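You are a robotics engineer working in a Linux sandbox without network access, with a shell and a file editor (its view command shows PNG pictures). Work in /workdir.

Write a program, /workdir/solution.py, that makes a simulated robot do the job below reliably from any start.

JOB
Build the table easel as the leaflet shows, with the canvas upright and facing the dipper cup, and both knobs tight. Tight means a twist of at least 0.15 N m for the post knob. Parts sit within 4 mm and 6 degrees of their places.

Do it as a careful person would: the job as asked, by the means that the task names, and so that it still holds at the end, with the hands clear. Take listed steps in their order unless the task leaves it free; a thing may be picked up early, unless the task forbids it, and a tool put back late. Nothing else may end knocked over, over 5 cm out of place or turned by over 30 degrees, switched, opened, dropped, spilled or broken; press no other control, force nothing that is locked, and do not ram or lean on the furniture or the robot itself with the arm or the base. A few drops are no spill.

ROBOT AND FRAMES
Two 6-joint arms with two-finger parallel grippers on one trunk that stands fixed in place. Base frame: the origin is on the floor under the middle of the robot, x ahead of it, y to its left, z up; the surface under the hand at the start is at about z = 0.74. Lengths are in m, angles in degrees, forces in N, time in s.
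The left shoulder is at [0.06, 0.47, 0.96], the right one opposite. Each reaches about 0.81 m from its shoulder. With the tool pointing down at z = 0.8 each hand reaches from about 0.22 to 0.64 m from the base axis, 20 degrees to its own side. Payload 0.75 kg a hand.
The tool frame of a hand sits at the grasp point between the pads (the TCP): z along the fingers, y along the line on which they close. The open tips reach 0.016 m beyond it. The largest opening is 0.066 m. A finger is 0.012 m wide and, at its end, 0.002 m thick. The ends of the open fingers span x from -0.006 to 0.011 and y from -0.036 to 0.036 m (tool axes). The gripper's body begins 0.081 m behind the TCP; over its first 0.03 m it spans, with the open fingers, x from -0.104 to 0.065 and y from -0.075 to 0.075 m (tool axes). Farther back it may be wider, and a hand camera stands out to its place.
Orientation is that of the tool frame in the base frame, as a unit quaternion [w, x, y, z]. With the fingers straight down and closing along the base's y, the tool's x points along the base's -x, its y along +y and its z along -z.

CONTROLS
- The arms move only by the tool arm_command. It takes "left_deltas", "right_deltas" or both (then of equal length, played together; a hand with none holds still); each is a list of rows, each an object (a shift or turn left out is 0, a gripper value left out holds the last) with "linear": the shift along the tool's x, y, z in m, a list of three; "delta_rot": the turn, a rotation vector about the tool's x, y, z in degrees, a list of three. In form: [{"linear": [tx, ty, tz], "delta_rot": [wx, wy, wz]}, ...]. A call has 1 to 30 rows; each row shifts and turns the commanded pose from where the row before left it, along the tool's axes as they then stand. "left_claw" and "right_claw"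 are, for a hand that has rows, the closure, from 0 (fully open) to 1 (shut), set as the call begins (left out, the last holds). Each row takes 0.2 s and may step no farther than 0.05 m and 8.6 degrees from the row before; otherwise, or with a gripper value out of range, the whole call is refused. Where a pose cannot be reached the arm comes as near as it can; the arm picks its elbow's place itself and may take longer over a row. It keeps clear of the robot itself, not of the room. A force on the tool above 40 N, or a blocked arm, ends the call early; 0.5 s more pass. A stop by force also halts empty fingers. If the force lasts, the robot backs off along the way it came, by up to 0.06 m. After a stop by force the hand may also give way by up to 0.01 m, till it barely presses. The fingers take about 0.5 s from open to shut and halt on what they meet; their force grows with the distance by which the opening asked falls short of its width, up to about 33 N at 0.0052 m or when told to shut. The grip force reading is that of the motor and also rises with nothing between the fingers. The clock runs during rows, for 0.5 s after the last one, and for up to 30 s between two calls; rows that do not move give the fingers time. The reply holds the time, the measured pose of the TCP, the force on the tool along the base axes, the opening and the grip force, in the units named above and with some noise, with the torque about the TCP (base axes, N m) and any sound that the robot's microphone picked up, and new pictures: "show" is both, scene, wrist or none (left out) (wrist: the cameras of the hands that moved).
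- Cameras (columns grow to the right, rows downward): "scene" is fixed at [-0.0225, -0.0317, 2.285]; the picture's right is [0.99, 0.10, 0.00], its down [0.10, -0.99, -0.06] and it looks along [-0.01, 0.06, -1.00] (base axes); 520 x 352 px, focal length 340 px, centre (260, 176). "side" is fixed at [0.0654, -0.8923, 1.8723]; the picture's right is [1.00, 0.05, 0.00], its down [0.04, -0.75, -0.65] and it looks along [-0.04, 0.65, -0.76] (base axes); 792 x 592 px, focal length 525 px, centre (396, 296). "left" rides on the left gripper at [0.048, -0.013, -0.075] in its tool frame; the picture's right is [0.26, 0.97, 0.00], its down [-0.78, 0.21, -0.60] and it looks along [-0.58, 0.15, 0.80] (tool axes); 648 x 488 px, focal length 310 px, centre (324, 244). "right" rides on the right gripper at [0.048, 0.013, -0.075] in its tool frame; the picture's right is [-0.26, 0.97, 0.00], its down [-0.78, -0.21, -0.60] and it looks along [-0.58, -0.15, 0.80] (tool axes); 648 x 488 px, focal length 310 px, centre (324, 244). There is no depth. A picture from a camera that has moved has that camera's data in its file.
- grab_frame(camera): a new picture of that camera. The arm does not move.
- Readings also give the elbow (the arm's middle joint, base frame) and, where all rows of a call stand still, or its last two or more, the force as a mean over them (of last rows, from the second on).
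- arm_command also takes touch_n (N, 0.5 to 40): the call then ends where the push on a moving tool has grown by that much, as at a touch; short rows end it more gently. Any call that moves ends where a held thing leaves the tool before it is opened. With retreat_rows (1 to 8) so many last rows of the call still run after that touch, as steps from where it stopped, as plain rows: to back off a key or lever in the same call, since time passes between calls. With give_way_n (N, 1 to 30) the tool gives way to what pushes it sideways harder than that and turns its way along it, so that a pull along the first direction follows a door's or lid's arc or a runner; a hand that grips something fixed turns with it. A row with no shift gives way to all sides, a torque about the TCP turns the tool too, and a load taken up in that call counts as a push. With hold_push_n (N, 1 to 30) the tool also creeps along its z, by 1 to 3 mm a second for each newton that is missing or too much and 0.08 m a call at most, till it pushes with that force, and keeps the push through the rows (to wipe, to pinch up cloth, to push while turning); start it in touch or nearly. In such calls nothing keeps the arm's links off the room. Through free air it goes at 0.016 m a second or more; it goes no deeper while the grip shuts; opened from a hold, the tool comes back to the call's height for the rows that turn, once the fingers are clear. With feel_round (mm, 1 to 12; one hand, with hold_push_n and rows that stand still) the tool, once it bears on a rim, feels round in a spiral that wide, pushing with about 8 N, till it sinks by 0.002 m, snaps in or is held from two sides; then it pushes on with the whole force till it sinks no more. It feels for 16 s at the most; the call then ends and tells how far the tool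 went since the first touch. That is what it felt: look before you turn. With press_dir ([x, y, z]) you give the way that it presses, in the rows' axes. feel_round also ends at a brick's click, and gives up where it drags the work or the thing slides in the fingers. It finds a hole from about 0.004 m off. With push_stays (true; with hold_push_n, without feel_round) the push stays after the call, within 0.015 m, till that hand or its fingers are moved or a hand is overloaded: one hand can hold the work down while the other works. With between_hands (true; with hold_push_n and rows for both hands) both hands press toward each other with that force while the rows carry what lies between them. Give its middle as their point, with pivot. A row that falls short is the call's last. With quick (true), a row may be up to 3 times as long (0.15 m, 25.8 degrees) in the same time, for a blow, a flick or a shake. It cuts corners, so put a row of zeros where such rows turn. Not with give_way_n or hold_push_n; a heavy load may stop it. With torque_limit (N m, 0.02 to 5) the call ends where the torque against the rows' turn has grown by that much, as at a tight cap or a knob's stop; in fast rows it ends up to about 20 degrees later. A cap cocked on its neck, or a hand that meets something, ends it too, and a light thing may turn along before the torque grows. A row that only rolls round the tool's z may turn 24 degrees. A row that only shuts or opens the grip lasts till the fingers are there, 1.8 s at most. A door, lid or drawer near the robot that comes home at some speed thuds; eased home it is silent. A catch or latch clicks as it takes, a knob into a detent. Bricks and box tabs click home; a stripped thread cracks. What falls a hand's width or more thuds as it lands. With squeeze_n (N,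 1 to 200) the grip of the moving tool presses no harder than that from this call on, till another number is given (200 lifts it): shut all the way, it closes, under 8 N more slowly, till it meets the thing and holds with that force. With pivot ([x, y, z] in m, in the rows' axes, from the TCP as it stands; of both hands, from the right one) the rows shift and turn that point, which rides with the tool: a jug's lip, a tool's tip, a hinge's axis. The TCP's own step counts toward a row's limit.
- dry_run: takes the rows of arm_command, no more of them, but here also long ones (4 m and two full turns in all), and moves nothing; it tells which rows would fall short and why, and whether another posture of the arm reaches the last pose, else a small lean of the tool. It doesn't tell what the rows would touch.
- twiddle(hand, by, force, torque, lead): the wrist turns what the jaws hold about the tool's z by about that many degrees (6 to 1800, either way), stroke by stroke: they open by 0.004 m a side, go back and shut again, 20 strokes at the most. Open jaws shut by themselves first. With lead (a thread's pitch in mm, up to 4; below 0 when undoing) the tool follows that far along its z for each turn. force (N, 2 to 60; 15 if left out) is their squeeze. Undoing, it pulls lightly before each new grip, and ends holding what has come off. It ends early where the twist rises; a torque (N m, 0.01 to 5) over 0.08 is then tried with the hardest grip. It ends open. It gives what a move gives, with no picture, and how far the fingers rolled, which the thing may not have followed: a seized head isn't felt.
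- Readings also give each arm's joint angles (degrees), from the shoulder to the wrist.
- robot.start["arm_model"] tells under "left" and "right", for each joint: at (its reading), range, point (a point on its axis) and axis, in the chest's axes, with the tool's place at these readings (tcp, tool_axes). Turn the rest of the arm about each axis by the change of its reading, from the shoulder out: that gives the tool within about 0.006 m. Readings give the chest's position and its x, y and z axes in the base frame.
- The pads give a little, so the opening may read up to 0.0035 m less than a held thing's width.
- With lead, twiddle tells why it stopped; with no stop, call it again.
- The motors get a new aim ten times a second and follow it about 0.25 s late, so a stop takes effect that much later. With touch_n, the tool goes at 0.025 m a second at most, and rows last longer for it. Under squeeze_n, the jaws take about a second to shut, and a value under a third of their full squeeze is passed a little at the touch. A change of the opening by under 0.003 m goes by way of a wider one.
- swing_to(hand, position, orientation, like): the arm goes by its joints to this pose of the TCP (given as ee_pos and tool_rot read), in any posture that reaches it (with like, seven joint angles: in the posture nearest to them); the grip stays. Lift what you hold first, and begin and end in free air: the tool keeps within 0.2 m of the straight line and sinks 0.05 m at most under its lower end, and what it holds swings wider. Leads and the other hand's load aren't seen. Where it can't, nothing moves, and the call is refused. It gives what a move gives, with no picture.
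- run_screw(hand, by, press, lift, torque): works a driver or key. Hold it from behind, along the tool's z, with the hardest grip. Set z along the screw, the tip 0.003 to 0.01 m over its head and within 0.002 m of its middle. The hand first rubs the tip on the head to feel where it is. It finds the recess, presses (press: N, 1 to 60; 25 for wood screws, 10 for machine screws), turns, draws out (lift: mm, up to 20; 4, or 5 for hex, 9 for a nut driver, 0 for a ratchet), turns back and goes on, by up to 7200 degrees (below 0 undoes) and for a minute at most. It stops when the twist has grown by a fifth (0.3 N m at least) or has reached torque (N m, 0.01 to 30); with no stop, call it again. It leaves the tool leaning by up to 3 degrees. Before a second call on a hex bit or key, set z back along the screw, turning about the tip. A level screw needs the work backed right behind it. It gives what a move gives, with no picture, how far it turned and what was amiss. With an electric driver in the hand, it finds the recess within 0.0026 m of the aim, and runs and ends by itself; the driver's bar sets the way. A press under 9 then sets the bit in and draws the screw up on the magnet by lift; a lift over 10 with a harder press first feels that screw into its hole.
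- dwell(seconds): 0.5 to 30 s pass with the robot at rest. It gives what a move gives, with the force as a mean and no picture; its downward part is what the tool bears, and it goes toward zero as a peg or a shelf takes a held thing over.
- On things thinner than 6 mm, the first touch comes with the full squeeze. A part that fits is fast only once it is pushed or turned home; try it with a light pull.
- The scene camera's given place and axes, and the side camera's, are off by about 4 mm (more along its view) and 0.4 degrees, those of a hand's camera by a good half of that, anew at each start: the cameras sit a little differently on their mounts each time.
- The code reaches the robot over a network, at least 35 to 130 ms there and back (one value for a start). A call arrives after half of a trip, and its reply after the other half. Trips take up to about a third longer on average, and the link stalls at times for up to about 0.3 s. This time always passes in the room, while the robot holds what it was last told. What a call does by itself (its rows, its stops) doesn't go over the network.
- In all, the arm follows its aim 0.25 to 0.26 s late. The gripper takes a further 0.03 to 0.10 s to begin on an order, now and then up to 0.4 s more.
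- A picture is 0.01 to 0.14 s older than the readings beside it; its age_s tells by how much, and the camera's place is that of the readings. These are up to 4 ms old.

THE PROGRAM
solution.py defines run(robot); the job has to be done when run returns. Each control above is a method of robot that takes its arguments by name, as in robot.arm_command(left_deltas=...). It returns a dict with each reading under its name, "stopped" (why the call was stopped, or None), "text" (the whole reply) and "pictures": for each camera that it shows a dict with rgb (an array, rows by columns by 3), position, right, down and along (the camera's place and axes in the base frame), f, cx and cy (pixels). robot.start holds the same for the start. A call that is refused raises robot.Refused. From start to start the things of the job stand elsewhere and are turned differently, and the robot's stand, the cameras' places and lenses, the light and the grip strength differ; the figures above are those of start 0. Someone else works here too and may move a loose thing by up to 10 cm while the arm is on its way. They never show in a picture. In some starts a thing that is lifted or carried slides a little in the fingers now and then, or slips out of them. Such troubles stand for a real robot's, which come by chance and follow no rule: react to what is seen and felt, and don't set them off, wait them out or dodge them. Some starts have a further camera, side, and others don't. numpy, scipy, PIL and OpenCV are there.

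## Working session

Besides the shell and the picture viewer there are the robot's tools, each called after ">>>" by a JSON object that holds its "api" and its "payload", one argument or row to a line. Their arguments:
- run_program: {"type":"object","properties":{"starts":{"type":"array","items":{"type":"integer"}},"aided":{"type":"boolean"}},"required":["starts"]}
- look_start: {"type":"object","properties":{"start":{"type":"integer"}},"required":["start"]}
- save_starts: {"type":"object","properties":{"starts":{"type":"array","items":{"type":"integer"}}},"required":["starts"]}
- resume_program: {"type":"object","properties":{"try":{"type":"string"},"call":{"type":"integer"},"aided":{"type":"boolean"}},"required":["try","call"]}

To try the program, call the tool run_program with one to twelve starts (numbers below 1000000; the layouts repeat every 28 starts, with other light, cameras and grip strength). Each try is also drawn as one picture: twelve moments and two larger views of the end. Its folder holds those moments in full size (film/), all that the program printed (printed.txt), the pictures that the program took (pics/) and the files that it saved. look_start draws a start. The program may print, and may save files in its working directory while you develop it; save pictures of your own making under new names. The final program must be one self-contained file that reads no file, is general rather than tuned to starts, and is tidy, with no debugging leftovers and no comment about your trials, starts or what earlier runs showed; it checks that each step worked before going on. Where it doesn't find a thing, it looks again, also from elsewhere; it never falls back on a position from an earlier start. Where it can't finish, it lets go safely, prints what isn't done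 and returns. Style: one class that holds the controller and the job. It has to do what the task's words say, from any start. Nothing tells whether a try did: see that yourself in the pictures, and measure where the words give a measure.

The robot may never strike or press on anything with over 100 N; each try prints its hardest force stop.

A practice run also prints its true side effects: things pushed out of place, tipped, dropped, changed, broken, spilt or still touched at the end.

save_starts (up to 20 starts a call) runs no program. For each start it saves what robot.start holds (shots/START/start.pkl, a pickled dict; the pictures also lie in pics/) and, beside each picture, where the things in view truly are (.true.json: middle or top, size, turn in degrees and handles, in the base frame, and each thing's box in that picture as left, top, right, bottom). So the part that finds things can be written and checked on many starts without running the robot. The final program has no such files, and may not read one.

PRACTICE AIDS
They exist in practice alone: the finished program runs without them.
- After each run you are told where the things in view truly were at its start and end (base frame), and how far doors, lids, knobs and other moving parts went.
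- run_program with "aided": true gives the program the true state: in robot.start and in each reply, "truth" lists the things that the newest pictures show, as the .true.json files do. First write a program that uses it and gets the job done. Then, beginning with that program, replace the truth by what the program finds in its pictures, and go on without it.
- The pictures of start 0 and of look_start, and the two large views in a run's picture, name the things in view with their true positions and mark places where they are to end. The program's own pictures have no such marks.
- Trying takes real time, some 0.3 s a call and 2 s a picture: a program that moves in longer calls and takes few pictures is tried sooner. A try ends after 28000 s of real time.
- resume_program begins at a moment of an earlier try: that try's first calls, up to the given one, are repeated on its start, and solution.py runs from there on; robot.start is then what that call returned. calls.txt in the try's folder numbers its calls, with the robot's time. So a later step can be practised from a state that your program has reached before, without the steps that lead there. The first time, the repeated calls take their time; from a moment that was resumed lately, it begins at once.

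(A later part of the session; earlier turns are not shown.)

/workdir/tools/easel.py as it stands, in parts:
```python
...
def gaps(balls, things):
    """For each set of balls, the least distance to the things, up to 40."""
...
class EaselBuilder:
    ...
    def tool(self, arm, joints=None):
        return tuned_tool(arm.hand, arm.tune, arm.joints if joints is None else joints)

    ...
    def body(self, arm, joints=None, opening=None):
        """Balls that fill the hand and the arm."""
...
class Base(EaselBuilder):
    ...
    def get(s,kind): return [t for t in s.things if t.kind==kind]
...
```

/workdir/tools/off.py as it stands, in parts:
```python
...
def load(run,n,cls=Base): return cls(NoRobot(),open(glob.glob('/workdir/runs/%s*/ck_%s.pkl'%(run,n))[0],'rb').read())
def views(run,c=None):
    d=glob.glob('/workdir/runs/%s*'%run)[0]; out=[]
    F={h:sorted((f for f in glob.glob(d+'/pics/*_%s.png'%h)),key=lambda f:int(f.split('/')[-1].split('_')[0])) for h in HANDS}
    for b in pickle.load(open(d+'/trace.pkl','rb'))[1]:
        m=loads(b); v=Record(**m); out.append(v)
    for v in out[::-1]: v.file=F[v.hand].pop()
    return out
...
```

```bash
cd /workdir && cat src/g_handle.py src/i_job.py src/z_main.py
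```

```text
    # ------------------------------------------------------------ taking and leaving

    def reach(self, move):
        """Brings the hand to the thing as planned, after a look from close by."""
        arm, thing = move.arm, move.thing
        self.swing(self.other(arm), PARKED)
        self.set_jaws(arm, move.opening)
        self.swing(arm, self.solve(arm, way_out(thing.pose @ move.grip, LIFT), move.bend))
        self.locate(thing, self.look(arm))
        goal = shift(0, 0, -8 * abs(move.grip[2, 1])) @ thing.pose @ move.grip
        self.glide(arm, way_out(goal, LIFT))
        self.glide(arm, shift(0, 0, 6) @ goal, 6)
        self.settle(arm, goal, tolerance=1)

    def take(self, move):
        arm, thing = move.arm, move.thing
        self.reach(move)
        arm.move, move.origin = move, thing.pose
        self.set_jaws(arm, 0)
        if not -3.5 < arm.opening + 1 - GRIPS[thing.kind].width < (3.5 if move.final else 9):
            self.release(move, LIFT)
            raise LookupError(f"the fingers missed the {thing.kind}", thing)
        arm.load, arm.hold = thing, inv(move.grip)

    def release(self, move, rise):
        arm, move.arm.load = move.arm, None
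        self.set_jaws(arm, move.opening)
        self.glide(arm, way_out(self.tool(arm, arm.target), rise), 8)

    def lift(self, arm):
        self.glide(arm, shift(0, 0, LIFT) @ self.tool(arm, arm.target), 5)

    def put_down(self, move, spot):
        """Carries the thing to a spot and leaves it there as it stood when it was taken."""
        arm, thing, goal = move.arm, move.thing, spot @ inv(move.arm.hold)
        self.swing(arm, self.solve(arm, shift(0, 0, LIFT) @ goal))
        for height, pace in ((LIFT, 10), (6, 6), (-1.5, 2)):
            self.glide(arm, shift(0, 0, height) @ goal, pace)
        thing.pose = spot
        self.release(move, LIFT)
        self.locate(thing, self.look(arm))

    def relay(self, move):
        self.take(move)
        self.lift(move.arm)
        self.put_down(move, move.goal)

    def draw_out(self, bar):
        """Hooks a bar that cannot be gripped where it lies by one of its holes, draws it toward the
        middle of the table and finds it again."""
        pull = shift(np.copysign(50, 430 - bar.pose[X, 3]), 0, 0)
        options = self.options(bar, [pull @ bar.pose], LIFT, HOOKS[bar.kind], self.things)
        move = self.best_move(bar, options, bar.pose, self.things)
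        if move is None:
            raise RuntimeError(f"the {bar.kind} cannot be reached")
        self.reach(move)
        hooked = shift(0, 0, -11) @ self.tool(move.arm, move.arm.target)
        self.glide(move.arm, hooked, 2)
        self.glide(move.arm, pull @ hooked, 3)
        self.release(move, LIFT)
        self.seek(bar)

    def drag(self, move):
        """Slides the foot along its path and looks where it has got to."""
        arm = move.arm
        self.take(move)
        tools = move.path @ move.grip
        for some in np.array_split(tools[1:], len(tools) // 6 + 1):
            self.follow(arm, np.vstack([self.line(arm, a, b, 8) for a, b in
                                        zip([self.tool(arm, arm.target), *some], some)]))
        self.foot.pose = on_table(*self.foot.pose[:2, 3], heading(self.foot.pose))
        self.release(move, LIFT)
        self.view_foot(arm)

    def view_foot(self, arm):
        corners = apply(self.foot.pose, grid((-100, 100), (-70, 70), PLATE + 1))
        self.go_and_see(arm, corners, (280, 320), (55, 70, 85))
        views = self.look(arm)
        self.locate(self.foot, views)
        self.learn_from_easel(views)

    def see_load(self, arm, views):
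        """Finds how the load lies between the pads, where it can slide and swing but not askew.
        Gives how firmly they hold it."""
        load, pad = arm.load, self.tool(arm) @ shift(*PAD)
        ideal = self.tool(arm) @ inv(arm.move.grip)
        slid = untwist(inv(pad) @ load.pose @ inv(ideal) @ pad) * (1, 0, 1, 0, 1, 0)
        load.pose = pad @ twist(slid) @ inv(pad) @ ideal
        firm = BETWEEN_PADS @ carried_over(inv(load.pose) @ pad)
        before = load.pose
        fit(views, [(load, firm)], self.things, (6, 4, 3, 2))
        if load.support < 0.8:
            unmoved = load.support + 0.08, load.pose
            load.pose, slides = before, grid(span(10, 1), 0, span(10, 1), 0, span(14, 1), 0)
            load.pose = hunt(views, [load], pad, slides, self.things) @ before
            fit(views, [(load, firm)], self.things, (6, 4, 3, 2))
            _, load.pose = max(unmoved, (load.support, load.pose), key=first)
        return firm

    def mounted(self, *kinds):
        return [step.part for step in self.steps
                if step.part and (step.kind in kinds or not kinds)]

    def measure(self, watchers):
        """Finds how the load lies in the first watcher's hand and how the easel stands, as that
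        hand sees them. False if the easel does not show where it should."""
        arm, views = watchers[0], self.look(*watchers)
        easel_shows = self.fit_easel(views, (arm.load, self.see_load(arm, views[:1])))
        arm.hold = inv(self.tool(arm)) @ arm.load.pose
        return easel_shows

    def fit_easel(self, views, *others):
        """Finds the foot, the mounted parts and the other things, as the first camera sees them.
        False if the easel does not show where it should."""
        easel, sideways = [self.foot, *self.mounted()], grid(span(6, .5), span(6, .5), 0, 0, 0, 0)
        before = on_table(*self.foot.pose[:2, 3], heading(self.foot.pose))
        self.set_easel(before)
        self.set_easel(hunt(views[:1], easel, views[0].pose, sideways, self.things) @ self.foot.pose)
        for view in views[1:]:
            error = hunt([view], easel + [thing for thing, _ in others], view.pose, sideways, self.things)
            view.pose = inv(error) @ view.pose
        loose = [(self.foot, ON_SITE)] + [(part, MOUNTED) for part in easel[1:]]
        fit(views, loose + list(others), self.things, view_holds=[STEADY, ADRIFT][:len(views)])
        shows = np.average([p.support for p in easel], weights=[p.shown + 0.1 for p in easel]) > 0.4
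        if not shows:
            self.set_easel(before)
        return shows

    def set_easel(self, pose):
        self.foot.pose = pose
        for part in self.mounted():
            part.pose = pose @ part.seat

    # ------------------------------------------------------------ mounting

    def guides(self, step):
        """The things that the part of this step fits into or onto."""
        if step.kind in ("post", "cup"):
            return [self.foot]
        if step.kind == "canvas":
            return self.mounted("ledge")
        return [post for post in self.mounted("post") if abs(step.seat - post.seat)[0, 3] < 99]

    def on_the_way(self, step, seat, height):
        """The pose of the part at this height over its seat, in line with its guides."""
        pose = shift(0, 0, height) @ seat
        places, offsets = [], []
        for guide in self.guides(step):
            ideal = np.eye(4) if guide is self.foot else guide.seat
            spots = self.fitting_points(step, pose)
            if guide.kind == "post":
                spots = np.array([[*ideal[:2, 3], min(pose[2, 3], STUD_TOP)]])
            places.append(spots)
            offsets.append(apply(inv(self.foot.pose) @ guide.pose @ inv(ideal), spots) - spots)
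        places, offsets = np.vstack(places), np.vstack(offsets)
        arms = places[:, 0] - places[:, 0].mean()
        yaw = np.degrees(arms @ offsets[:, 1] / (arms @ arms + 1))
        return self.foot.pose @ shift(*offsets.mean(0)) @ pose @ turn(Z, yaw)

    @staticmethod
    def fitting_points(step, pose):
        """Where the underside of the part meets its guides."""
        x, y = FITS.get(step.kind, (0, 0))
        return apply(pose @ shift(0, 10 * (step.kind == "ledge"), 0), grid((-x, x), (-y, y), 0))

    def height_over(self, step, seat, part):
        """How high the part's highest fitting point stands over its seat."""
        return self.fitting_points(step, inv(self.foot.pose @ seat) @ part.pose)[:, Z].max()

    def mount(self, step, move):
        """Carries the part over its seat, lowers it home and sees that it stays there."""
        arm, part = move.arm, move.thing
        seat = step.seat @ turn(Z, 90 * np.round(heading(inv(self.foot.pose) @ move.goal) / 90))

        def tool_at(height):
            return self.on_the_way(step, seat, height) @ inv(arm.hold)

        if step.kind == "knob":
            seat = seat @ turn(Z, STROKE / 2 + SIDE[arm.hand] * self.solve(arm, tool_at(0))[5])
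        self.swing(arm, self.solve(arm, tool_at(step.rise)))
        watchers = self.post_watchers(arm, step, seat, tool_at)
        if not (self.measure(watchers) and self.insert(step, seat, watchers, tool_at)):
            self.glide(arm, tool_at(step.rise))
            self.put_down(move, move.origin)
            raise LookupError(f"the {part.kind} found no way in", self.foot)
        if step.kind == "knob":
            self.tighten(move, self.on_the_way(step, seat, 3) @ move.grip)
        self.release(move, step.rise)
        self.confirm(step, part, seat, watchers)

    def post_watchers(self, arm, step, seat, tool_at):
        """Brings the other hand's camera to where it sees the fit from another side, if it can.
        Gives the arms that watch."""
        helper = self.other(arm)
        stroke = self.solve(arm, np.array([tool_at(h) for h in np.linspace(0, step.rise, 5)]))
        mouth = self.fitting_points(step, self.on_the_way(step, seat, step.entry))
        sight = unit(mouth.mean(0) - (tool_at(step.entry) @ CAMERA[arm.hand])[:3, 3])
        watching = self.go_and_see(helper, np.vstack([mouth + (0, 0, 2), mouth + (0, 0, 8)]),
                                   np.array([130, 170, 220, 280]) + norm(mouth[0] - mouth[-1]) / 2,
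                                   (15, 25, 35, 45), sight, self.body(arm, stroke).reshape(-1, 4))
        return [arm, helper][:1 + watching]

    def insert(self, step, seat, watchers, tool_at):
        """Tries the measured place and others round it. False if the part is still in the hand
        and not home; one that slips out here may well have fallen home."""
        arm, asides = watchers[0], sorted(1.2 * grid(span(1, 1), span(1, 1), 0), key=norm)
        with contextlib.suppress(LookupError):
            self.glide(arm, tool_at(step.rise))
            for aside in (shift(*aside) for aside in asides[:1] + asides):
                self.glide(arm, tool_at(step.entry + 7), 6)
                self.measure(watchers)
                self.settle(arm, aside @ tool_at(step.entry + 2), self.fitting_points(step, arm.hold))
                if self.lower(step, seat, watchers, lambda height: aside @ tool_at(height)):
                    return True
        return not arm.load

    def lower(self, step, seat, watchers, tool_at):
        """Lowers the part into its fit, and on as far as it slides. False if it stays caught at the
        mouth."""
        arm, inside = watchers[0], max(step.entry - 7, step.home)

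        def sinks_to(height, pace, play):
            self.glide(arm, tool_at(height), pace)
            for radius in (2.5, 5):
                if step.kind != "knob" and self.height_over(step, seat, arm.load) > height + play:
                    self.rub(arm, tool_at(height), self.fitting_points(step, arm.hold), radius)
            return self.height_over(step, seat, arm.load) <= height + play

        sinks_to(inside, 1.5, 3.8)
        self.measure(watchers)
        if self.height_over(step, seat, arm.load) > inside + 3.8:
            return False
        for height in np.linspace(inside, step.home, int((inside - step.home + 31) / 32) + 1)[1:]:
            if not sinks_to(height, 5, 7):
                break
        return True

    def confirm(self, step, part, seat, watchers):
        """Sees that the part is on its seat, if need be from a second place."""
        step.part, part.seat = part, seat
        for again in (False, True):
            if again:
                self.set_easel(self.foot.pose)
                self.park()
                watchers = watchers[:1]
                self.go_and_see(watchers[0], apply(part.pose, part.shape.points[::9]), (220, 260),
                                (30, 45, 60))
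            views = self.look(*watchers)
            if self.fit_easel(views) and part.support > 0.45:
                return self.learn_from_easel(views)
        step.part = part.seat = None
        raise LookupError(f"the {part.kind} is not on its seat", part)

    # ------------------------------------------------------------ screwing

    def tighten(self, move, goal):
        """Screws the knob down its stud, stroke by stroke, until it resists as a tight one does."""
        arm, total, greatest, firm_strokes = move.arm, 0, 0, 0
        centred = arm.load and norm((arm.hold - inv(move.grip))[:2, 3]) < 2.5
        arm.load = None
        while total < 2.5 * FREE_THREAD:
            if total or not centred:
                self.regrip(move, goal)
            turned, greatest = self.wind(arm, brisk=total < FREE_THREAD - 1 and greatest < 0.15)
            total, firm_strokes = total + max(turned, 60), firm_strokes + (greatest > FIRM)
            if greatest > TIGHT or firm_strokes > 1:
                return
        raise RuntimeError("a knob does not become tight")

    def regrip(self, move, goal):
        """Opens, winds the wrist back above the knob and closes on it again."""
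        arm = move.arm
        self.set_jaws(arm, 44)
        self.glide(arm, shift(0, 0, 10) @ self.tool(arm, arm.target), 5)
        self.roll(arm, SIDE[arm.hand] * (self.solve(arm, goal) - arm.target)[5])
        self.settle(arm, goal, tolerance=1)
        self.set_jaws(arm, 0)
        if abs(arm.opening + 1 - SCREWING.width) > 3:
            self.release(move, LIFT)
            raise LookupError("the knob is not on its stud", move.thing)

    def wind(self, arm, brisk):
        """One stroke of the wrist: in one go while the thread runs free, else in steps that get
        shorter as the twist grows. Gives the angle turned and the greatest twist."""
        start = arm.target[5]
        greatest = felt = stalled = 0
        if brisk:
            self.roll(arm, STROKE, pace=12, torque_limit=0.1)
        while abs(arm.target[5] - start) < STROKE - 10 and greatest < TIGHT and stalled < 20:
            degrees = np.clip((TIGHT - felt) / 0.01, 3, 18)
            replies = [self.roll(arm, degrees, pace=10)]
            axis = self.tool(arm)[:3, Z]
            while len(replies) < (3 if -axis @ replies[0][arm.hand + "_wrist_torque"] > 0.1 else 1):
                replies.append(self.robot.dwell(seconds=0.5))
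            felt = -axis @ np.mean([reply[arm.hand + "_wrist_torque"] for reply in replies], axis=0)
            stalled = stalled + degrees if greatest > max(felt, 0.12) else 0
            greatest = max(greatest, felt)
        return abs(arm.target[5] - start), greatest

    # ------------------------------------------------------------ the job

    def persist(self, action, tries, failure):
        """Repeats an action until it reports success, finding again whatever goes astray."""
        for _ in range(tries):
            try:
                if action():
                    return
            except LookupError as mishap:
                reason, lost = mishap.args
                print(f"Looking again: {reason}.")
                self.seek(lost)
        raise RuntimeError(failure)

    def prepare(self):
        """One move toward having the foot at its site and each part where it can be mounted from.
        True if nothing is left to do."""
        path, _ = self.foot_path(self.site)
        if path is None:
            raise RuntimeError("there is no free way for the foot")
        for step in self.steps:
            if not step.prepared or step.kind in LOOSE and self.swept(path, self.candidates(step)[:1]):
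                move = self.plan_clearing(step, path)
                if move:
                    self.relay(move)
                step.prepared = True
                if move:
                    return False
        miss = untwist(inv(self.site) @ self.foot.pose)
        if norm(miss[:2]) < 10 and abs(miss[5]) < 4:
            self.site = self.foot.pose
            return True
        move = self.plan_drag(path)
        if move is None:
            raise RuntimeError("the foot cannot be brought within reach of both hands")
        self.drag(move)
        return False

    def advance(self, step):
        """One move for a step of the leaflet. True if the step is done."""
        if not self.mounted():
            self.persist(self.prepare, 25, "the foot could not be brought to its place")
        self.site = on_table(*self.foot.pose[:2, 3], heading(self.foot.pose))
        move = self.plan(step)
        if move is None and step.kind in HOOKS:
            return self.draw_out(self.candidates(step)[0])
        if move is None:
            raise RuntimeError(f"the {step.kind} cannot be reached")
        if move.final:
            self.take(move)
            self.lift(move.arm)
            self.mount(step, move)
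        else:
            self.relay(move)
        return move.final

    def build(self):
        self.persist(self.survey, 2, "the cameras could not be calibrated")
        self.choose_site()
        for step in self.steps:
            self.persist(functools.partial(self.advance, step), 8, f"the {step.kind} does not go in")

    def withdraw(self):
        """Leaves what a hand still holds, where it was taken from if the way is open, and parks."""
        troubles = RuntimeError, LookupError, self.robot.Refused
        for arm in self.arms.values():
            with contextlib.suppress(*troubles):
                if arm.load and self.clearance(arm, arm.joints) > 2:
                    self.put_down(arm.move, arm.move.origin)
            with contextlib.suppress(*troubles):
                if arm.shut:
                    self.release(arm.move, LIFT)
        with contextlib.suppress(*troubles):
            self.park()

    def run(self):
        try:
            self.build()
        except (RuntimeError, LookupError, ValueError, self.robot.Refused) as trouble:
            print(f"Stopped: {trouble}.")
        self.withdraw()
        missing = [step.kind for step in self.steps if not step.part]
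        print(f"Not done: {', '.join(missing)}." if missing else "The easel is built.")


def run(robot):
    EaselBuilder(robot).run()
```

```bash
cd /workdir && ls runs/037_start28 runs/037_start28/pics | head -80; cat exp/common.py; cat st; cat tools/off.py; cat tools/devlib.py
```

```text
runs/037_start28:
calls.txt
ck_117.pkl
ck_142.pkl
ck_160.pkl
ck_179.pkl
ck_196.pkl
ck_217.pkl
ck_240.pkl
ck_278.pkl
ck_314.pkl
ck_351.pkl
ck_389.pkl
ck_430.pkl
ck_440.pkl
ck_476.pkl
ck_99.pkl
dbg_104.jpg
dbg_117.jpg
dbg_125.jpg
dbg_142.jpg
dbg_147.jpg
dbg_160.jpg
dbg_165.jpg
dbg_179.jpg
dbg_182.jpg
dbg_196.jpg
dbg_201.jpg
dbg_217.jpg
dbg_225.jpg
dbg_240.jpg
dbg_244.jpg
dbg_263.jpg
dbg_266.jpg
dbg_273.jpg
dbg_278.jpg
dbg_287.jpg
dbg_303.jpg
dbg_306.jpg
dbg_310.jpg
dbg_314.jpg
dbg_325.jpg
dbg_337.jpg
dbg_340.jpg
dbg_343.jpg
dbg_351.jpg
dbg_357.jpg
dbg_372.jpg
dbg_375.jpg
dbg_381.jpg
dbg_389.jpg
dbg_399.jpg
dbg_414.jpg
dbg_417.jpg
dbg_423.jpg
dbg_430.jpg
dbg_440.jpg
film
film.png
pics
printed.txt
solution.py
trace.pkl

runs/037_start28/pics:
000_left.json
000_left.png
000_right.json
000_right.png
000_scene.json
000_scene.png
000_side.json
000_side.png
008_left.json
008_left.png
014_right.json
014_right.png
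017_right.json
017_right.png
025_left.json
import resource
class Com(Base):
    def err(s,arm,goal,pt=(0,0,0)):
        T=s.tool(arm); return np.r_[(apply(T,np.array([pt]))-apply(goal,np.array([pt])))[0],untwist(T@inv(goal))[3:]]
    def F(s,arm): return s.robot.last[arm.hand+'_ft_force']
    def look(s,*arms):
        s.looked=EaselBuilder.look(s,*arms); return s.looked
    def vs(s,t):
        T=[tpose(x) for x in s.robot.seen.values() if KIND.get(x['name'])==t.kind]
        if not T: return ''
        P=min(T,key=lambda P:norm(P[:3,3]-t.pose[:3,3])); p=t.shape.period
        return 'err %.0f/%.0f'%(norm((P-t.pose)[:3,3]),abs((heading(inv(P)@t.pose)+p/2)%p-p/2))
    def find(s,kind,views,mosaic,*a):
        t=EaselBuilder.find(s,kind,views,mosaic,*a); s.p('find',kind,t.pose[:3,3].round(0),'%.0f m %.2f s %.2f'%(heading(t.pose),t.merit,t.support),s.vs(t)); return t
    def add(s,t,views):
        EaselBuilder.add(s,t,views)
        if t.kind=='holder': s.p('posts',['%.2f'%p.support for p in s.get('post')])
    def seek(s,lost):
        s.ck('seek '+lost.kind); s.p('  at',lost.pose[:3,3].round(0))
        try: EaselBuilder.seek(s,lost)
        finally: s.tr(lost.kind)
    def calibrate(s):
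        r=EaselBuilder.calibrate(s); s.p('calib',len(r),'med %.1f max %.1f'%(np.median(r),r.max()),r[-2:].round(1)); return r
    def locate(s,t,views):
        T=t.pose
        try: EaselBuilder.locate(s,t,views)
        finally: s.p('  locate',t.kind,untwist(inv(T)@t.pose)[[0,1,2,5]].round(1),'sup %.2f/%.0f'%(t.support,t.shown),s.vs(t)); s.show(views,[t])
    def take(s,m):
        s.p('take',m.thing.kind,m.arm.hand,'cost %.0f tilt %.0f'%(m.cost,np.degrees(np.arcsin(-m.grip[2,0]))),m.thing.pose[:3,3].round(0),'final' if m.final else m.goal[:2,3]); EaselBuilder.take(s,m); s.p('  grip %.1f'%m.arm.opening,s.robot.last[m.arm.hand+'_grasp_force'],s.err(m.arm,m.thing.pose@m.grip).round(1))
    def fit_easel(s,views,*others):
        F=s.foot.pose; r=EaselBuilder.fit_easel(s,views,*others); others=[o[0] for o in others]; L=[s.foot,*s.mounted()]
        f=lambda T:' '.join('%.1f'%x for x in untwist(T))
        s.p('  foot' if r else '  NOFOOT',f(inv(F)@s.foot.pose),'|',' '.join('%s %.2f/%.0f'%(x.kind,x.support,x.shown) for x in (L[:3]+L[3:][-1:]+others)),'' if others or len(L)<2 else 'SEAT '+f(inv(s.foot.pose@L[-1].seat)@L[-1].pose)); s.show(views,L+list(others)); return r
    def measure(s,watchers):
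        arm=watchers[0]; H=arm.hold; r=EaselBuilder.measure(s,watchers); s.p('  hold',untwist(inv(H)@arm.hold).round(1),len(watchers)); return r
    def lower(s,step,seat,watchers,tool_at):
        s.said=None; r=EaselBuilder.lower(s,step,seat,watchers,tool_at); s.p('  LOWER',step.kind,r); return r
    def height_over(s,step,seat,part):
        h=EaselBuilder.height_over(s,step,seat,part); arm=[a for a in s.arms.values() if a.load is part][0]
        if s.said!=s.robot.n:
            o=s.fitting_points(step,part.pose)-s.fitting_points(step,s.on_the_way(step,seat,h)); s.said=s.robot.n
            s.p('  h %.1f'%h,o[::3][:1+(step.kind in('ledge','clamp','rail','canvas'))].ravel().round(1),s.F(arm))
        return h
    def rub(s,arm,goal,points,radius):
        s.p('  RUB',radius); EaselBuilder.rub(s,arm,goal,points,radius)
    def settle(s,arm,goal,points=((0,0,0),),tolerance=.7):
        n=s.robot.n; EaselBuilder.settle(s,arm,goal,points,tolerance); s.p('  settled in',s.robot.n-n,(apply(s.tool(arm),np.array(points))-apply(goal,np.array(points))).ravel().round(1))
    def wind(s,arm,brisk):
        n=s.robot.n; r=EaselBuilder.wind(s,arm,brisk); s.p('  wind %.0f %.2f'%r,'%.1f'%arm.opening,s.robot.n-n,'tz %.2f'%(-s.tool(arm)[:3,2]@s.robot.last[arm.hand+'_wrist_torque'])); return r
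    def follow(s,arm,path,**o):
        r=EaselBuilder.follow(s,arm,path,**o)
        if arm.load is s.foot and s.foot: s.p('  drag lag',s.err(arm,s.tool(arm,arm.target)).round(1),s.F(arm))
        return r
    def prepare(s):
        s.ck('prepare'); return EaselBuilder.prepare(s)
    def advance(s,step):
        s.ck('step %s rss %d'%(step.kind,resource.getrusage(0).ru_maxrss/1024)); return EaselBuilder.advance(s,step)
    def choose_site(s):
        s.ck('surveyed'); EaselBuilder.choose_site(s); s.p('site',s.site[:2,3],heading(s.site),'front',s.front)
    def withdraw(s):
        if __import__('sys').exc_info()[0] is None: s.ck('withdraw')
        EaselBuilder.withdraw(s)
    def build(s):
        try:
            if not s.sightings: s.persist(s.survey,2,'calib')
            if s.site is None: s.choose_site()
            for step in s.steps:
                if not step.part: s.persist(functools.partial(s.advance,step),8,step.kind)
        except Exception: print('TB',traceback.format_exc()[:3000]); raise
#!/usr/bin/env python3
import cv2,numpy as np,glob,sys,os
d=glob.glob('/workdir/runs/%s*'%sys.argv[1])[0]
if len(sys.argv)==2: print(sorted(os.path.basename(f)[4:-4] for f in glob.glob(d+'/dbg_*'))); sys.exit()
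ims=[cv2.imread(glob.glob(d+'/dbg_*%s.jpg'%n.zfill(3))[0]) for n in sys.argv[2:]]
T=[im[:,i:i+648] for im in ims for i in range(0,im.shape[1],648)]
if len(T)%2: T.append(0*T[0])
cv2.imwrite('/workdir/view/a.png',np.vstack([np.hstack(T[i:i+2]) for i in range(0,len(T),2)]))
import sys,glob; sys.path.insert(0,'/workdir/tools')
from easel import *
KEEP=False
class NoRobot:
    start={'time':0}; Refused=Exception
def load(run,n,cls=Base): return cls(NoRobot(),open(glob.glob('/workdir/runs/%s*/ck_%s.pkl'%(run,n))[0],'rb').read())
def views(run,c=None):
    d=glob.glob('/workdir/runs/%s*'%run)[0]; out=[]
    F={h:sorted((f for f in glob.glob(d+'/pics/*_%s.png'%h)),key=lambda f:int(f.split('/')[-1].split('_')[0])) for h in HANDS}
    for b in pickle.load(open(d+'/trace.pkl','rb'))[1]:
        m=loads(b); v=Record(**m); out.append(v)
    for v in out[::-1]: v.file=F[v.hand].pop()
    return out
def ready(v,tune=None):
    tune=v.tune if tune is None else tune
    v.rgb=cv2.imread(v.file)[...,::-1]; v.image=cv2.GaussianBlur(np.ascontiguousarray(v.rgb),(0,0),.7); v.focal=309.7; v.centre=np.array([323.5,243.5]); v.maps=None; v.rgb=v.rgb if KEEP else None
    mount=tuned_mount(v.hand,tune); v.pose=tuned_tool(v.hand,tune,v.joints)@mount; v.free=finger_free(v,mount,v.opening); return v

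# ================= DEV =================
import pickle, io, time, os, base64, traceback
np.set_printoptions(suppress=True, linewidth=200, precision=2)
KIND={'leaflet':'leaflet','easel foot':'foot','easel post':'post','square collar':'collar','grooved ledge':'ledge','landscape canvas':'canvas','clamp bar':'clamp','head rail':'rail','dipper cup':'cup','post knob':'knob','canvas rest':'rest','post holder':'holder'}
class Proxy:
    def __init__(s,robot,n=0): s.r=robot; s.start=robot.start; s.Refused=robot.Refused; s.n=n; s.log=[]; s.truth=robot.start.get('truth'); s.t=robot.start['time']; s.ctl=None; s.seen={}; s.last=robot.start
    def __getattr__(s,name):
        def call(**k):
            d=getattr(s.r,name)(**k); s.n+=1; s.last=d
            if d.get('truth'):
                s.truth=d['truth']
                for t in s.truth: s.seen[t['name'],tuple(np.round(t['centre'],2))]=t
            s.t=d.get('time',s.t)
            if d.get('stopped'): print('   STOPPED',s.n,name,d['stopped'])
            s.log.append((s.n,name,k,{a:b for a,b in d.items() if a not in('pictures','truth')}))
            return d
        return call
class Pk(pickle.Pickler):
    def persistent_id(s,o):
        for k,v in SHAPES.items():
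            if o is v: return k
class Un(pickle.Unpickler):
    def persistent_load(s,k): return SHAPES[k]
def dumps(o):
    f=io.BytesIO(); Pk(f).dump(o); return f.getvalue()
def loads(b): return Un(io.BytesIO(b)).load()
def tpose(t): return shift(*(np.array(t['centre'])*1000-[0,0,t['size'][2]*500]))@turn(Z,t['yaw'])
def draw(view,things,scene,z=1):
    im=cv2.resize(np.clip(view.image[...,::-1],0,255).astype(np.uint8),None,fx=z,fy=z,interpolation=cv2.INTER_CUBIC)
    for t in things:
        for p in (outline(view,t,scene).pixels+.5)*z-.5: cv2.circle(im,(int(p[0]*16),int(p[1]*16)),10+3*z,(0,0,255),-1,cv2.LINE_AA,4)
    return im
class Base(EaselBuilder):
    def __init__(s,robot,state=None):
        s.moves=[]; s.meta=[]
        if state:
            n,d=loads(state); s.__dict__.update(d); s.robot=Proxy(robot,n)
            if 'left_ee_pos' in robot.start: s.read(robot.start)
        else: EaselBuilder.__init__(s,Proxy(robot))
    def p(s,*a): print('[%d %.0fs]'%(s.robot.n,s.robot.t),*a)
    def state(s): return {k:v for k,v in s.__dict__.items() if k not in('robot','moves','meta','looked')}
    def ck(s,tag=''):
        open('ck_%d.pkl'%s.robot.n,'wb').write(dumps((s.robot.n,s.state()))); s.p('CK',tag,'cpu %.0f'%time.process_time())
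    def steer(s,arm,aims,**o):
        q0=arm.joints; a0=arm.aim; r=EaselBuilder.steer(s,arm,aims,**o); s.moves.append((s.robot.n,'steer',arm.hand,q0,a0,np.array(aims),arm.joints,arm.load and arm.load.kind)); return r
    def swing_leg(s,arm,joints):
        q0=arm.joints; a0=arm.aim
        try: EaselBuilder.swing_leg(s,arm,joints)
        except s.robot.Refused as e: s.p('REFUSED',q0,joints,e); raise
        s.moves.append((s.robot.n,'swing',arm.hand,q0,a0,arm.aim[None],arm.joints,arm.load and arm.load.kind))
    def make_view(s,arm,picture):
        v=EaselBuilder.make_view(s,arm,picture); v.n=s.robot.n
        s.meta.append(dumps(dict(n=v.n,hand=v.hand,joints=v.joints,pose=v.pose,balls=v.balls,opening=arm.opening,tune=arm.tune,things=[(t.kind,t.pose) for t in s.things if hasattr(t,"kind")],truth=s.robot.last.get('truth'))))
        return v
    def show(s,views,things,tag='',z=1):
        cv2.imwrite('dbg_%03d%s.jpg'%(views[0].n,tag),np.hstack([draw(v,things,s.things,z) for v in views]))
    def tr(s,*kinds):
        for t in s.robot.truth or []:
            if KIND.get(t['name']) in kinds: print('    truth',t['name'],t['centre'],t['yaw'],t['tilt'],t['foot_top_z'],{k:v for k,v in t.items() if k not in('name','centre','size','yaw','tilt','box','foot_top_z')} or '')
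    def get(s,kind): return [t for t in s.things if t.kind==kind]
    def finish(s):
        pickle.dump((s.moves,s.meta,s.robot.log),open('trace.pkl','wb'))
def run(robot):
    c=Dev(robot,base64.b64decode(STATE) if STATE else None); t=time.time()
    try: c.main()
    except Exception: traceback.print_exc(file=__import__('sys').stdout)
    finally: c.ck('end'); c.finish(); print('real %.0f s cpu %.0f'%(time.time()-t,time.process_time()))
```

```bash
cd /workdir && grep -n "truth" runs/037_start28/printed.txt | head -40; sed -n 438,480p runs/037_start28/calls.txt | cut -c1-160; grep -n STOPPED runs/037_start*/printed.txt | grep -v torque | cut -c1-220 | head -20
```

```text
189:    truth landscape canvas [0.579, -0.225, 0.791] -82.0 17 [0.746, 0.836] 
438 789.4 s swing_to
439 790.3 s swing_to
440 791.1 s arm_command
441 792.6 s swing_to
442 793.8 s swing_to
443 794.9 s swing_to
444 796.1 s swing_to
445 797.4 s swing_to
446 798.6 s swing_to
447 799.4 s arm_command
448 800.5 s swing_to
449 801.3 s arm_command
450 802.3 s swing_to
451 803.1 s arm_command
452 804.2 s swing_to
453 805.0 s arm_command
454 808.1 s swing_to
455 809.2 s swing_to
456 810.3 s swing_to
457 811.6 s swing_to
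458 812.4 s arm_command
459 813.7 s swing_to
460 814.5 s arm_command
461 816.0 s swing_to
462 816.8 s arm_command
463 819.4 s swing_to
464 820.2 s arm_command
465 821.6 s swing_to
466 822.9 s swing_to
467 824.2 s swing_to
468 825.0 s arm_command
469 826.9 s swing_to
470 827.7 s arm_command
471 829.1 s swing_to
472 829.9 s arm_command
473 832.2 s swing_to
474 833.0 s arm_command
475 834.4 s swing_to
476 835.8 s swing_to
runs/037_start37/printed.txt:35:   STOPPED 161 arm_command stopped in row 1 (right hand): the force on the tool passed its limit at 40 N (the readings are from after the stop); the commanded pose is now the measured one
runs/037_start44/printed.txt:164:   STOPPED 402 arm_command stopped in row 10 (left hand): the held thing left the tool; the commanded pose is now the measured one
runs/037_start44/printed.txt:213:   STOPPED 494 arm_command stopped in row 9 (right hand): the held thing left the tool; the commanded pose is now the measured one
```

```bash
cd /workdir && ./st 037_start28 440 && ls runs/037_start28/pics/*png | tail -14 && ./lg 037 28 0 130 | head -60
```

```text
runs/037_start28/pics/481_right.png
runs/037_start28/pics/491_right.png
runs/037_start28/pics/499_right.png
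runs/037_start28/pics/501_right.png
runs/037_start28/pics/503_right.png
runs/037_start28/pics/505_right.png
runs/037_start28/pics/510_left.png
runs/037_start28/pics/512_left.png
runs/037_start28/pics/514_left.png
runs/037_start28/pics/516_left.png
runs/037_start28/pics/520_right.png
runs/037_start28/pics/522_right.png
runs/037_start28/pics/524_right.png
runs/037_start28/pics/526_right.png
[16 26s] calib 2 med 0.5 max 0.7 [0.3 0.7]
[99 147s] calib 16 med 1.1 max 1.5 [1.3 0.9]
[99 147s] find holder [627. 240. 740.] 105 m 0.19 s 0.58 err 9/0
[99 147s] posts ['0.58', '0.67']
[99 147s] find canvas [ 577. -230.  745.] 98 m 0.53 s 0.83 err 9/180
[99 147s] find ledge [344.  44. 741.] -14 m 0.61 s 0.87 err 9/1
[99 147s] find rail [ 265. -156.  740.] 96 m 0.69 s 0.97 err 8/1
[99 147s] find clamp [ 345. -156.  741.] 90 m 0.57 s 0.84 err 9/0
[99 147s] find collar [521. 167. 740.] 55 m 0.70 s 0.93 err 8/0
[99 147s] find collar [272. 368. 740.] 1 m 0.53 s 0.89 err 7/1
[99 147s] find cup [356. 253. 740.] 10 m 0.58 s 0.84 err 8/4
[99 147s] find leaflet [760. -83. 742.] -86 m 0.34 s 0.80 err 10/0
[99 147s] find knob [ 413. -151.  740.] 0 m 0.37 s 0.76 err 8/4
[99 147s] find knob [ 470. -170.  740.] 3 m 0.51 s 0.87 err 8/1
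[99 147s] CK surveyed cpu 38
[99 147s] site [340.   0.] -90.0 front 214.0
[99 147s] CK step post rss 270 cpu 38
[99 147s] CK prepare cpu 38
[99 147s] take ledge left cost 55 tilt 18 [344.  44. 741.] [425. 325.]
[104 180s]   locate ledge [-1.2 -0.5 -0.5  0.1] sup 0.94/116 err 7/0
[108 189s]   settled in 2 [-0.2  0.2  0.5]
[109 192s]   grip 47.3 30.9 [0.  0.1 0.4 0.  0.1 0.1]
[117 204s]   locate ledge [3.2 0.7 0.2 0.2] sup 0.91/117 err 9/0
[117 204s] CK prepare cpu 41
[117 204s] take clamp right cost 44 tilt 15 [ 345. -156.  741.] [ 400. -275.]
[125 216s]   locate clamp [-2.4  0.5 -0.2 -0.2] sup 0.86/45 err 9/0
[129 225s]   settled in 2 [-0.2 -0.4 -0.1]
[130 227s]   grip 27.5 30.7 [ 0.   0.  -0.1 -0.2 -0.1 -0.3]
```

View /workdir/view/a.png

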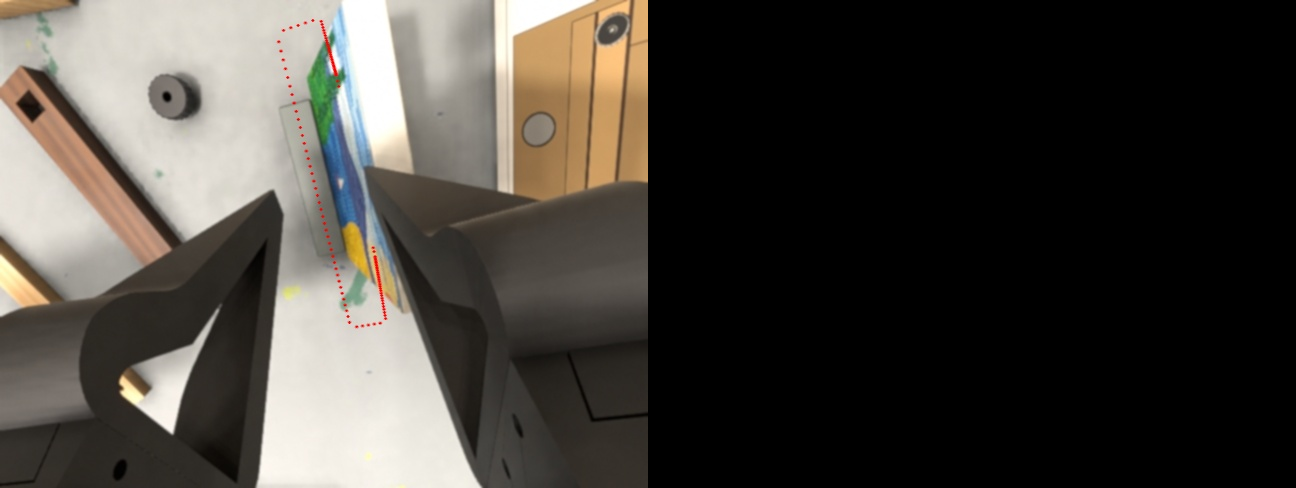

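```bash
cd /workdir && cat > /tmp/t1.py <<'E'
from off import *
import sys
for run in sys.argv[1:]:
    V=views(run); last={}
    for v in V:
        for t in v.truth or []:
            if 'canvas' in t['name'] or 'holder' in t['name']:
                k=(t['centre'],t['yaw'],t['tilt'])
                if last.get(t['name'],(0,0))[0]!=k: print(run,v.n,v.hand,t['name'],k,'prev seen',last.get(t['name'],(0,0))[1])
                last[t['name']]=k,v.n
E
./py /tmp/t1.py 037_start28; ./lg 037 28 130 300
```

```text
037_start28 7 left landscape canvas ([0.568, -0.229, 0.791], -82.0, 0) prev seen 0
037_start28 7 left post holder ([0.618, 0.24, 0.753], -75.0, 0) prev seen 0
037_start28 12 right canvas rest ([0.568, -0.229, 0.748], -82.0, 0) prev seen 0
037_start28 196 right landscape canvas ([0.579, -0.225, 0.791], -82.0, 17) prev seen 182
037_start28 263 left post holder ([0.617, 0.241, 0.753], -76.0, 0) prev seen 244
037_start28 303 left post holder ([0.616, 0.242, 0.753], -75.0, 0) prev seen 287
037_start28 337 left landscape canvas ([0.578, -0.225, 0.791], -82.0, 17) prev seen 325
037_start28 340 left landscape canvas ([0.579, -0.225, 0.791], -82.0, 17) prev seen 337
[130 227s]   grip 27.5 30.7 [ 0.   0.  -0.1 -0.2 -0.1 -0.3]
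[142 245s]   locate clamp [ 0.2 -1.2  0.   0.3] sup 0.85/44 err 7/0
[142 245s] CK prepare cpu 42
[142 245s] take rail right cost 50 tilt 0 [ 265. -156.  740.] [ 325. -325.]
[147 254s]   locate rail [-1.7 -0.2 -0.3 -0.1] sup 0.76/45 err 8/1
[151 263s]   settled in 2 [-0.4 -0.4 -0.4]
[152 265s]   grip 22.9 31.0 [-0.   0.5 -0.5  0.4  0.   0.2]
[160 278s]   locate rail [-1.5  3.1 -0.4  0.3] sup 0.79/45 err 9/0
[160 278s] CK prepare cpu 44
[160 278s] take knob right cost 65 tilt 20 [ 413. -151.  740.] [275. 150.]
[165 287s]   locate knob [-0.6  1.  -0.2 -4.6] sup 0.61/57 err 7/7
[169 296s]   settled in 2 [-0.5  0.5  0.2]
[170 298s]   grip 24.5 30.8 [ 0.7  1.2  0.3 -0.1 -0.1  0.1]
[179 312s]   locate knob [-1.7 -1.1 -0.   0.3] sup 0.63/57 err 8/7
[179 312s] CK prepare cpu 46
[179 312s] take foot right cost -33 tilt 30 [548. -14. 740.] final
[182 317s]   locate foot [-0.5 -0.8 -0.3 -0.1] sup 0.69/72 err 9/0
[188 332s]   settled in 4 [1.2 0.6 0.6]
[189 334s]   grip 35.7 31.1 [ 1.5  0.4  0.7  0.2 -0.4 -0.1]
[190 337s]   drag lag [ 0.5 -4.   1.5  0.2  0.5 -1.2] [-4.2, -4.2, -0.3]
[191 340s]   drag lag [ 7.4 -9.4  0.5  0.6  0.6 -2.8] [-4.3, -4.8, 3.8]
[192 342s]   drag lag [  8.2 -11.6   0.4   0.1   0.9  -2.7] [-3.2, -4.1, 0.6]
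[196 348s]   locate foot [ 2.4 -1.2 -0.  -1.8] sup 0.80/167 err 5/1
[196 348s] calib 17 med 1.2 max 1.5 [1.  0.8]
[196 348s] CK prepare cpu 49
[196 348s] take foot right cost -147 tilt 0 [460. -14. 740.] final
[201 357s]   locate foot [-0.5  0.2  0.3  0.1] sup 0.77/59 err 5/1
[207 372s]   settled in 4 [-0.1 -0.4  1.3]
[208 373s]   grip 35.6 31.1 [-0.1 -0.4  1.1  0.1  0.   0. ]
[209 376s]   drag lag [ 5.8 -1.4  1.5  0.4 -0.1 -2.8] [2.4, 2.2, -4.7]
[210 379s]   drag lag [ 5.8 -0.9  1.6  0.4  0.1 -3.1] [4.7, 4.0, -4.4]
[211 381s]   drag lag [ 4.4 -0.8  1.6  0.5 -0.1 -2.9] [4.5, 4.2, -4.4]
[212 384s]   drag lag [ 5.5 -1.6  2.   0.1 -0.1 -3.4] [-2.1, -4.2, 1.6]
[213 386s]   drag lag [ 5.3 -3.1  2.   0.2 -0.2 -2.9] [0.6, -1.9, -0.6]
[217 392s]   locate foot [-0.7  0.7 -0.2 -1.2] sup 0.91/107 err 8/0
[217 392s] calib 18 med 1.1 max 1.5 [0.9 1. ]
[217 392s] CK prepare cpu 51
[217 392s] take foot left cost -147 tilt 0 [350.  -1. 740.] final
[225 404s]   locate foot [ 0.8 -0.5  0.2 -0. ] sup 0.84/58 err 8/0
[230 415s]   settled in 3 [ 0.3  0.1 -1.6]
[231 417s]   grip 35.7 31.4 [ 0.7  0.3 -1.8  0.1 -0.2  0. ]
[232 419s]   drag lag [ 1.4 -1.1 -1.6  0.3 -0.2 -0.4] [4.8, -5.5, -3.8]
[233 420s]   drag lag [ 2.3 -0.4 -1.8  0.1 -0.3 -0.4] [3.7, -3.1, -4.1]
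[234 422s]   drag lag [ 2.6  0.3 -1.6  0.1 -0.4 -0.3] [3.8, -2.7, -3.5]
[235 424s]   drag lag [ 1.   1.1 -1.4  0.1 -0.4  0.1] [5.0, -7.1, -4.2]
[236 425s]   drag lag [ 0.4  0.8 -1.7  0.3 -0.2  0.4] [5.1, -5.3, -5.9]
[240 431s]   locate foot [ 0.1  0.1 -0.5 -0. ] sup 0.84/107 err 6/0
[240 431s] calib 19 med 1.2 max 1.5 [1.  1.2]
[240 431s] CK prepare cpu 55
[240 431s] take post left cost 0 tilt 55 [636. 207. 746.] final
[244 438s]   locate post [-0.1  2.4  0.  -0.7] sup 0.83/44 err 7/1
[250 454s]   settled in 4 [ 1.1 -1.3  2. ]
[251 455s]   grip 12.8 31.2 [ 1.8 -0.7  1.6 -0.1 -0.4  0. ]
[263 472s]   foot -0.3 0.7 0.5 0.1 0.1 0.4 | foot 0.70/97 post 0.90/37 
[263 472s]   hold [ 0.1  0.6 -1.2  0.2 -0.2 -0.1] 2
[266 475s]   foot -0.9 0.3 -2.1 -0.0 0.0 -0.0 | foot 0.66/99 post 0.85/40 
[266 475s]   hold [-0.1  0.  -1.  -0.1  0.   0. ] 2
[270 487s]   settled in 4 [-1.6 -0.8 -0.6 -1.6 -0.8 -0.6 -1.6 -0.8 -0.6 -1.6 -0.8 -0.6]
[271 489s]   h 28.7 [-0.3 -3.  -0. ] [-4.2, 5.5, 9.1]
[271 489s]   RUB 2.5
[272 495s]   h 20.1 [ 0.1 -0.2 -0. ] [1.2, -1.3, 1.6]
[273 496s]   foot -1.5 -0.7 -0.3 0.1 -0.1 -0.2 | foot 0.62/105 post 0.51/24 
[273 496s]   hold [-0.2  0.9  0.   0.1  0.1 -0. ] 2
[273 496s]   h 20.0 [ 0.8 -0.8  0. ] [1.4, -1.1, 1.4]
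[274 498s]   h 8.3 [ 1.2 -1.9  0. ] [-3.5, 7.2, 12.7]
[274 498s]   RUB 2.5
[275 504s]   h 0.7 [ 1.1 -1.2  0. ] [-0.1, 2.7, 4.6]
[275 504s]   LOWER post True
[278 509s]   foot -0.0 0.4 0.8 -0.1 0.0 -0.2 | foot 0.68/135 post 0.77/63 SEAT 0.2 0.1 0.0 -0.0 0.1 0.3
[278 509s] calib 21 med 1.1 max 1.5 [0.6 0.7]
[278 509s] CK step post rss 270 cpu 58
[278 509s] take post left cost 0 tilt 55 [618. 274. 746.] final
[287 522s]   locate post [ 1.7  2.7 -0.  -0.1] sup 0.81/44 err 5/0
[290 529s]   settled in 1 [0.2 0.4 1. ]
[291 531s]   grip 12.9 30.9 [ 1.1  0.2  0.8  0.3 -0.2 -0.1]
```

```bash
cd /workdir && cat > /tmp/t2.py <<'E'
from off import *
import sys
run=sys.argv[1]; a,b=int(sys.argv[3]),int(sys.argv[4])
c=load(run,sys.argv[2])
moves,meta,log=pickle.load(open(glob.glob('/workdir/runs/%s*'%run)[0]+'/trace.pkl','rb'))
L={n:(k,d) for n,name,k,d in log}
for n,kind,hand,q0,a0,aims,q1,ld in moves:
    if a<=n<=b:
        arm=c.arms[hand]; op=L[n][1][hand+'_gripper_width']*1000
        P=np.vstack([np.linspace(q0,q1,12)]) if kind=='swing' else np.vstack([q0,aims,q1])
        out=[]
        for t in c.things:
            B=c.body(arm,P,op)
            g=gaps(B,[t])
            if g.min()<25:
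                i=g.argmin(); bi=gaps(B[i][:,None],[t]).argmin()
                out.append('%s %.0f(row %d/%d ball %d)'%(t.kind,g.min(),i,len(P),bi))
        print(n,kind,hand,q1.round(0),c.tool(arm,q1)[:3,3].round(0),L[n][1][hand+'_ft_force'],out)
E
./py /tmp/t2.py 037_start28 179 179 197; ./st 037_start28 182 196
```

```text
180 steer right [71. 62. 38. -0. 61. -7.] [274. 152. 807.] [2.6, 6.9, -2.6] []
181 swing right [ 46.  45.  71. -31.  47.  59.] [530. -98. 825.] [5.8, 4.8, -2.1] []
183 steer right [ 46.  45.  71. -31.  47.  59.] [531. -98. 828.] [-3.7, -4.3, 0.9] []
184 steer right [ 46.  49.  72. -34.  43.  63.] [528. -99. 784.] [-1.7, -2.3, 1.7] ['foot 2(row 8/9 ball 2)']
185 steer right [ 46.  50.  71. -34.  43.  62.] [531. -95. 781.] [-2.4, -4.2, 2.6] ['foot 1(row 11/13 ball 15)']
186 steer right [ 46.  50.  71. -34.  42.  63.] [530. -93. 783.] [-1.1, -1.8, 0.5] ['foot 1(row 11/13 ball 15)']
187 steer right [ 46.  50.  72. -34.  43.  62.] [527. -96. 781.] [-2.5, -2.1, 1.1] ['foot 2(row 11/13 ball 15)']
188 steer right [ 46.  50.  71. -34.  42.  63.] [530. -95. 781.] [0.0, -0.8, 2.4] ['foot 2(row 11/13 ball 15)']
189 steer right [ 46.  50.  72. -34.  42.  63.] [530. -95. 781.] [-1.1, -0.6, 3.8] ['foot -4(row 1/7 ball 15)']
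190 steer right [ 40.  47.  78. -11.  29.  15.] [536. -96. 782.] [-4.2, -4.2, -0.3] ['foot -4(row 13/14 ball 3)', 'canvas 14(row 13/14 ball 24)']
191 steer right [ 36.  51.  69.  20.  36. -41.] [545. -77. 781.] [-4.3, -4.8, 3.8] ['foot -4(row 0/14 ball 3)', 'canvas 5(row 13/14 ball 33)']
192 steer right [ 35.  58.  54.  27.  52. -64.] [538. -51. 781.] [-3.2, -4.1, 0.6] ['foot -3(row 0/11 ball 17)', 'canvas 5(row 0/11 ball 33)']
193 steer right [ 36.  59.  54.  27.  53. -65.] [531. -43. 781.] [-5.3, -4.2, 1.7] ['foot 3(row 0/7 ball 13)']
194 steer right [ 37.  55.  53.  25.  57. -62.] [528. -39. 821.] [0.8, 1.5, -2.8] ['foot 3(row 0/8 ball 13)']
195 swing right [ 35.  41.  55.  18.  86. -49.] [ 471. -113.  928.] [5.9, 5.0, 0.3] []
197 steer right [ 35.  41.  55.  17.  87. -48.] [ 470. -114.  928.] [3.8, 2.9, 0.0] []
```

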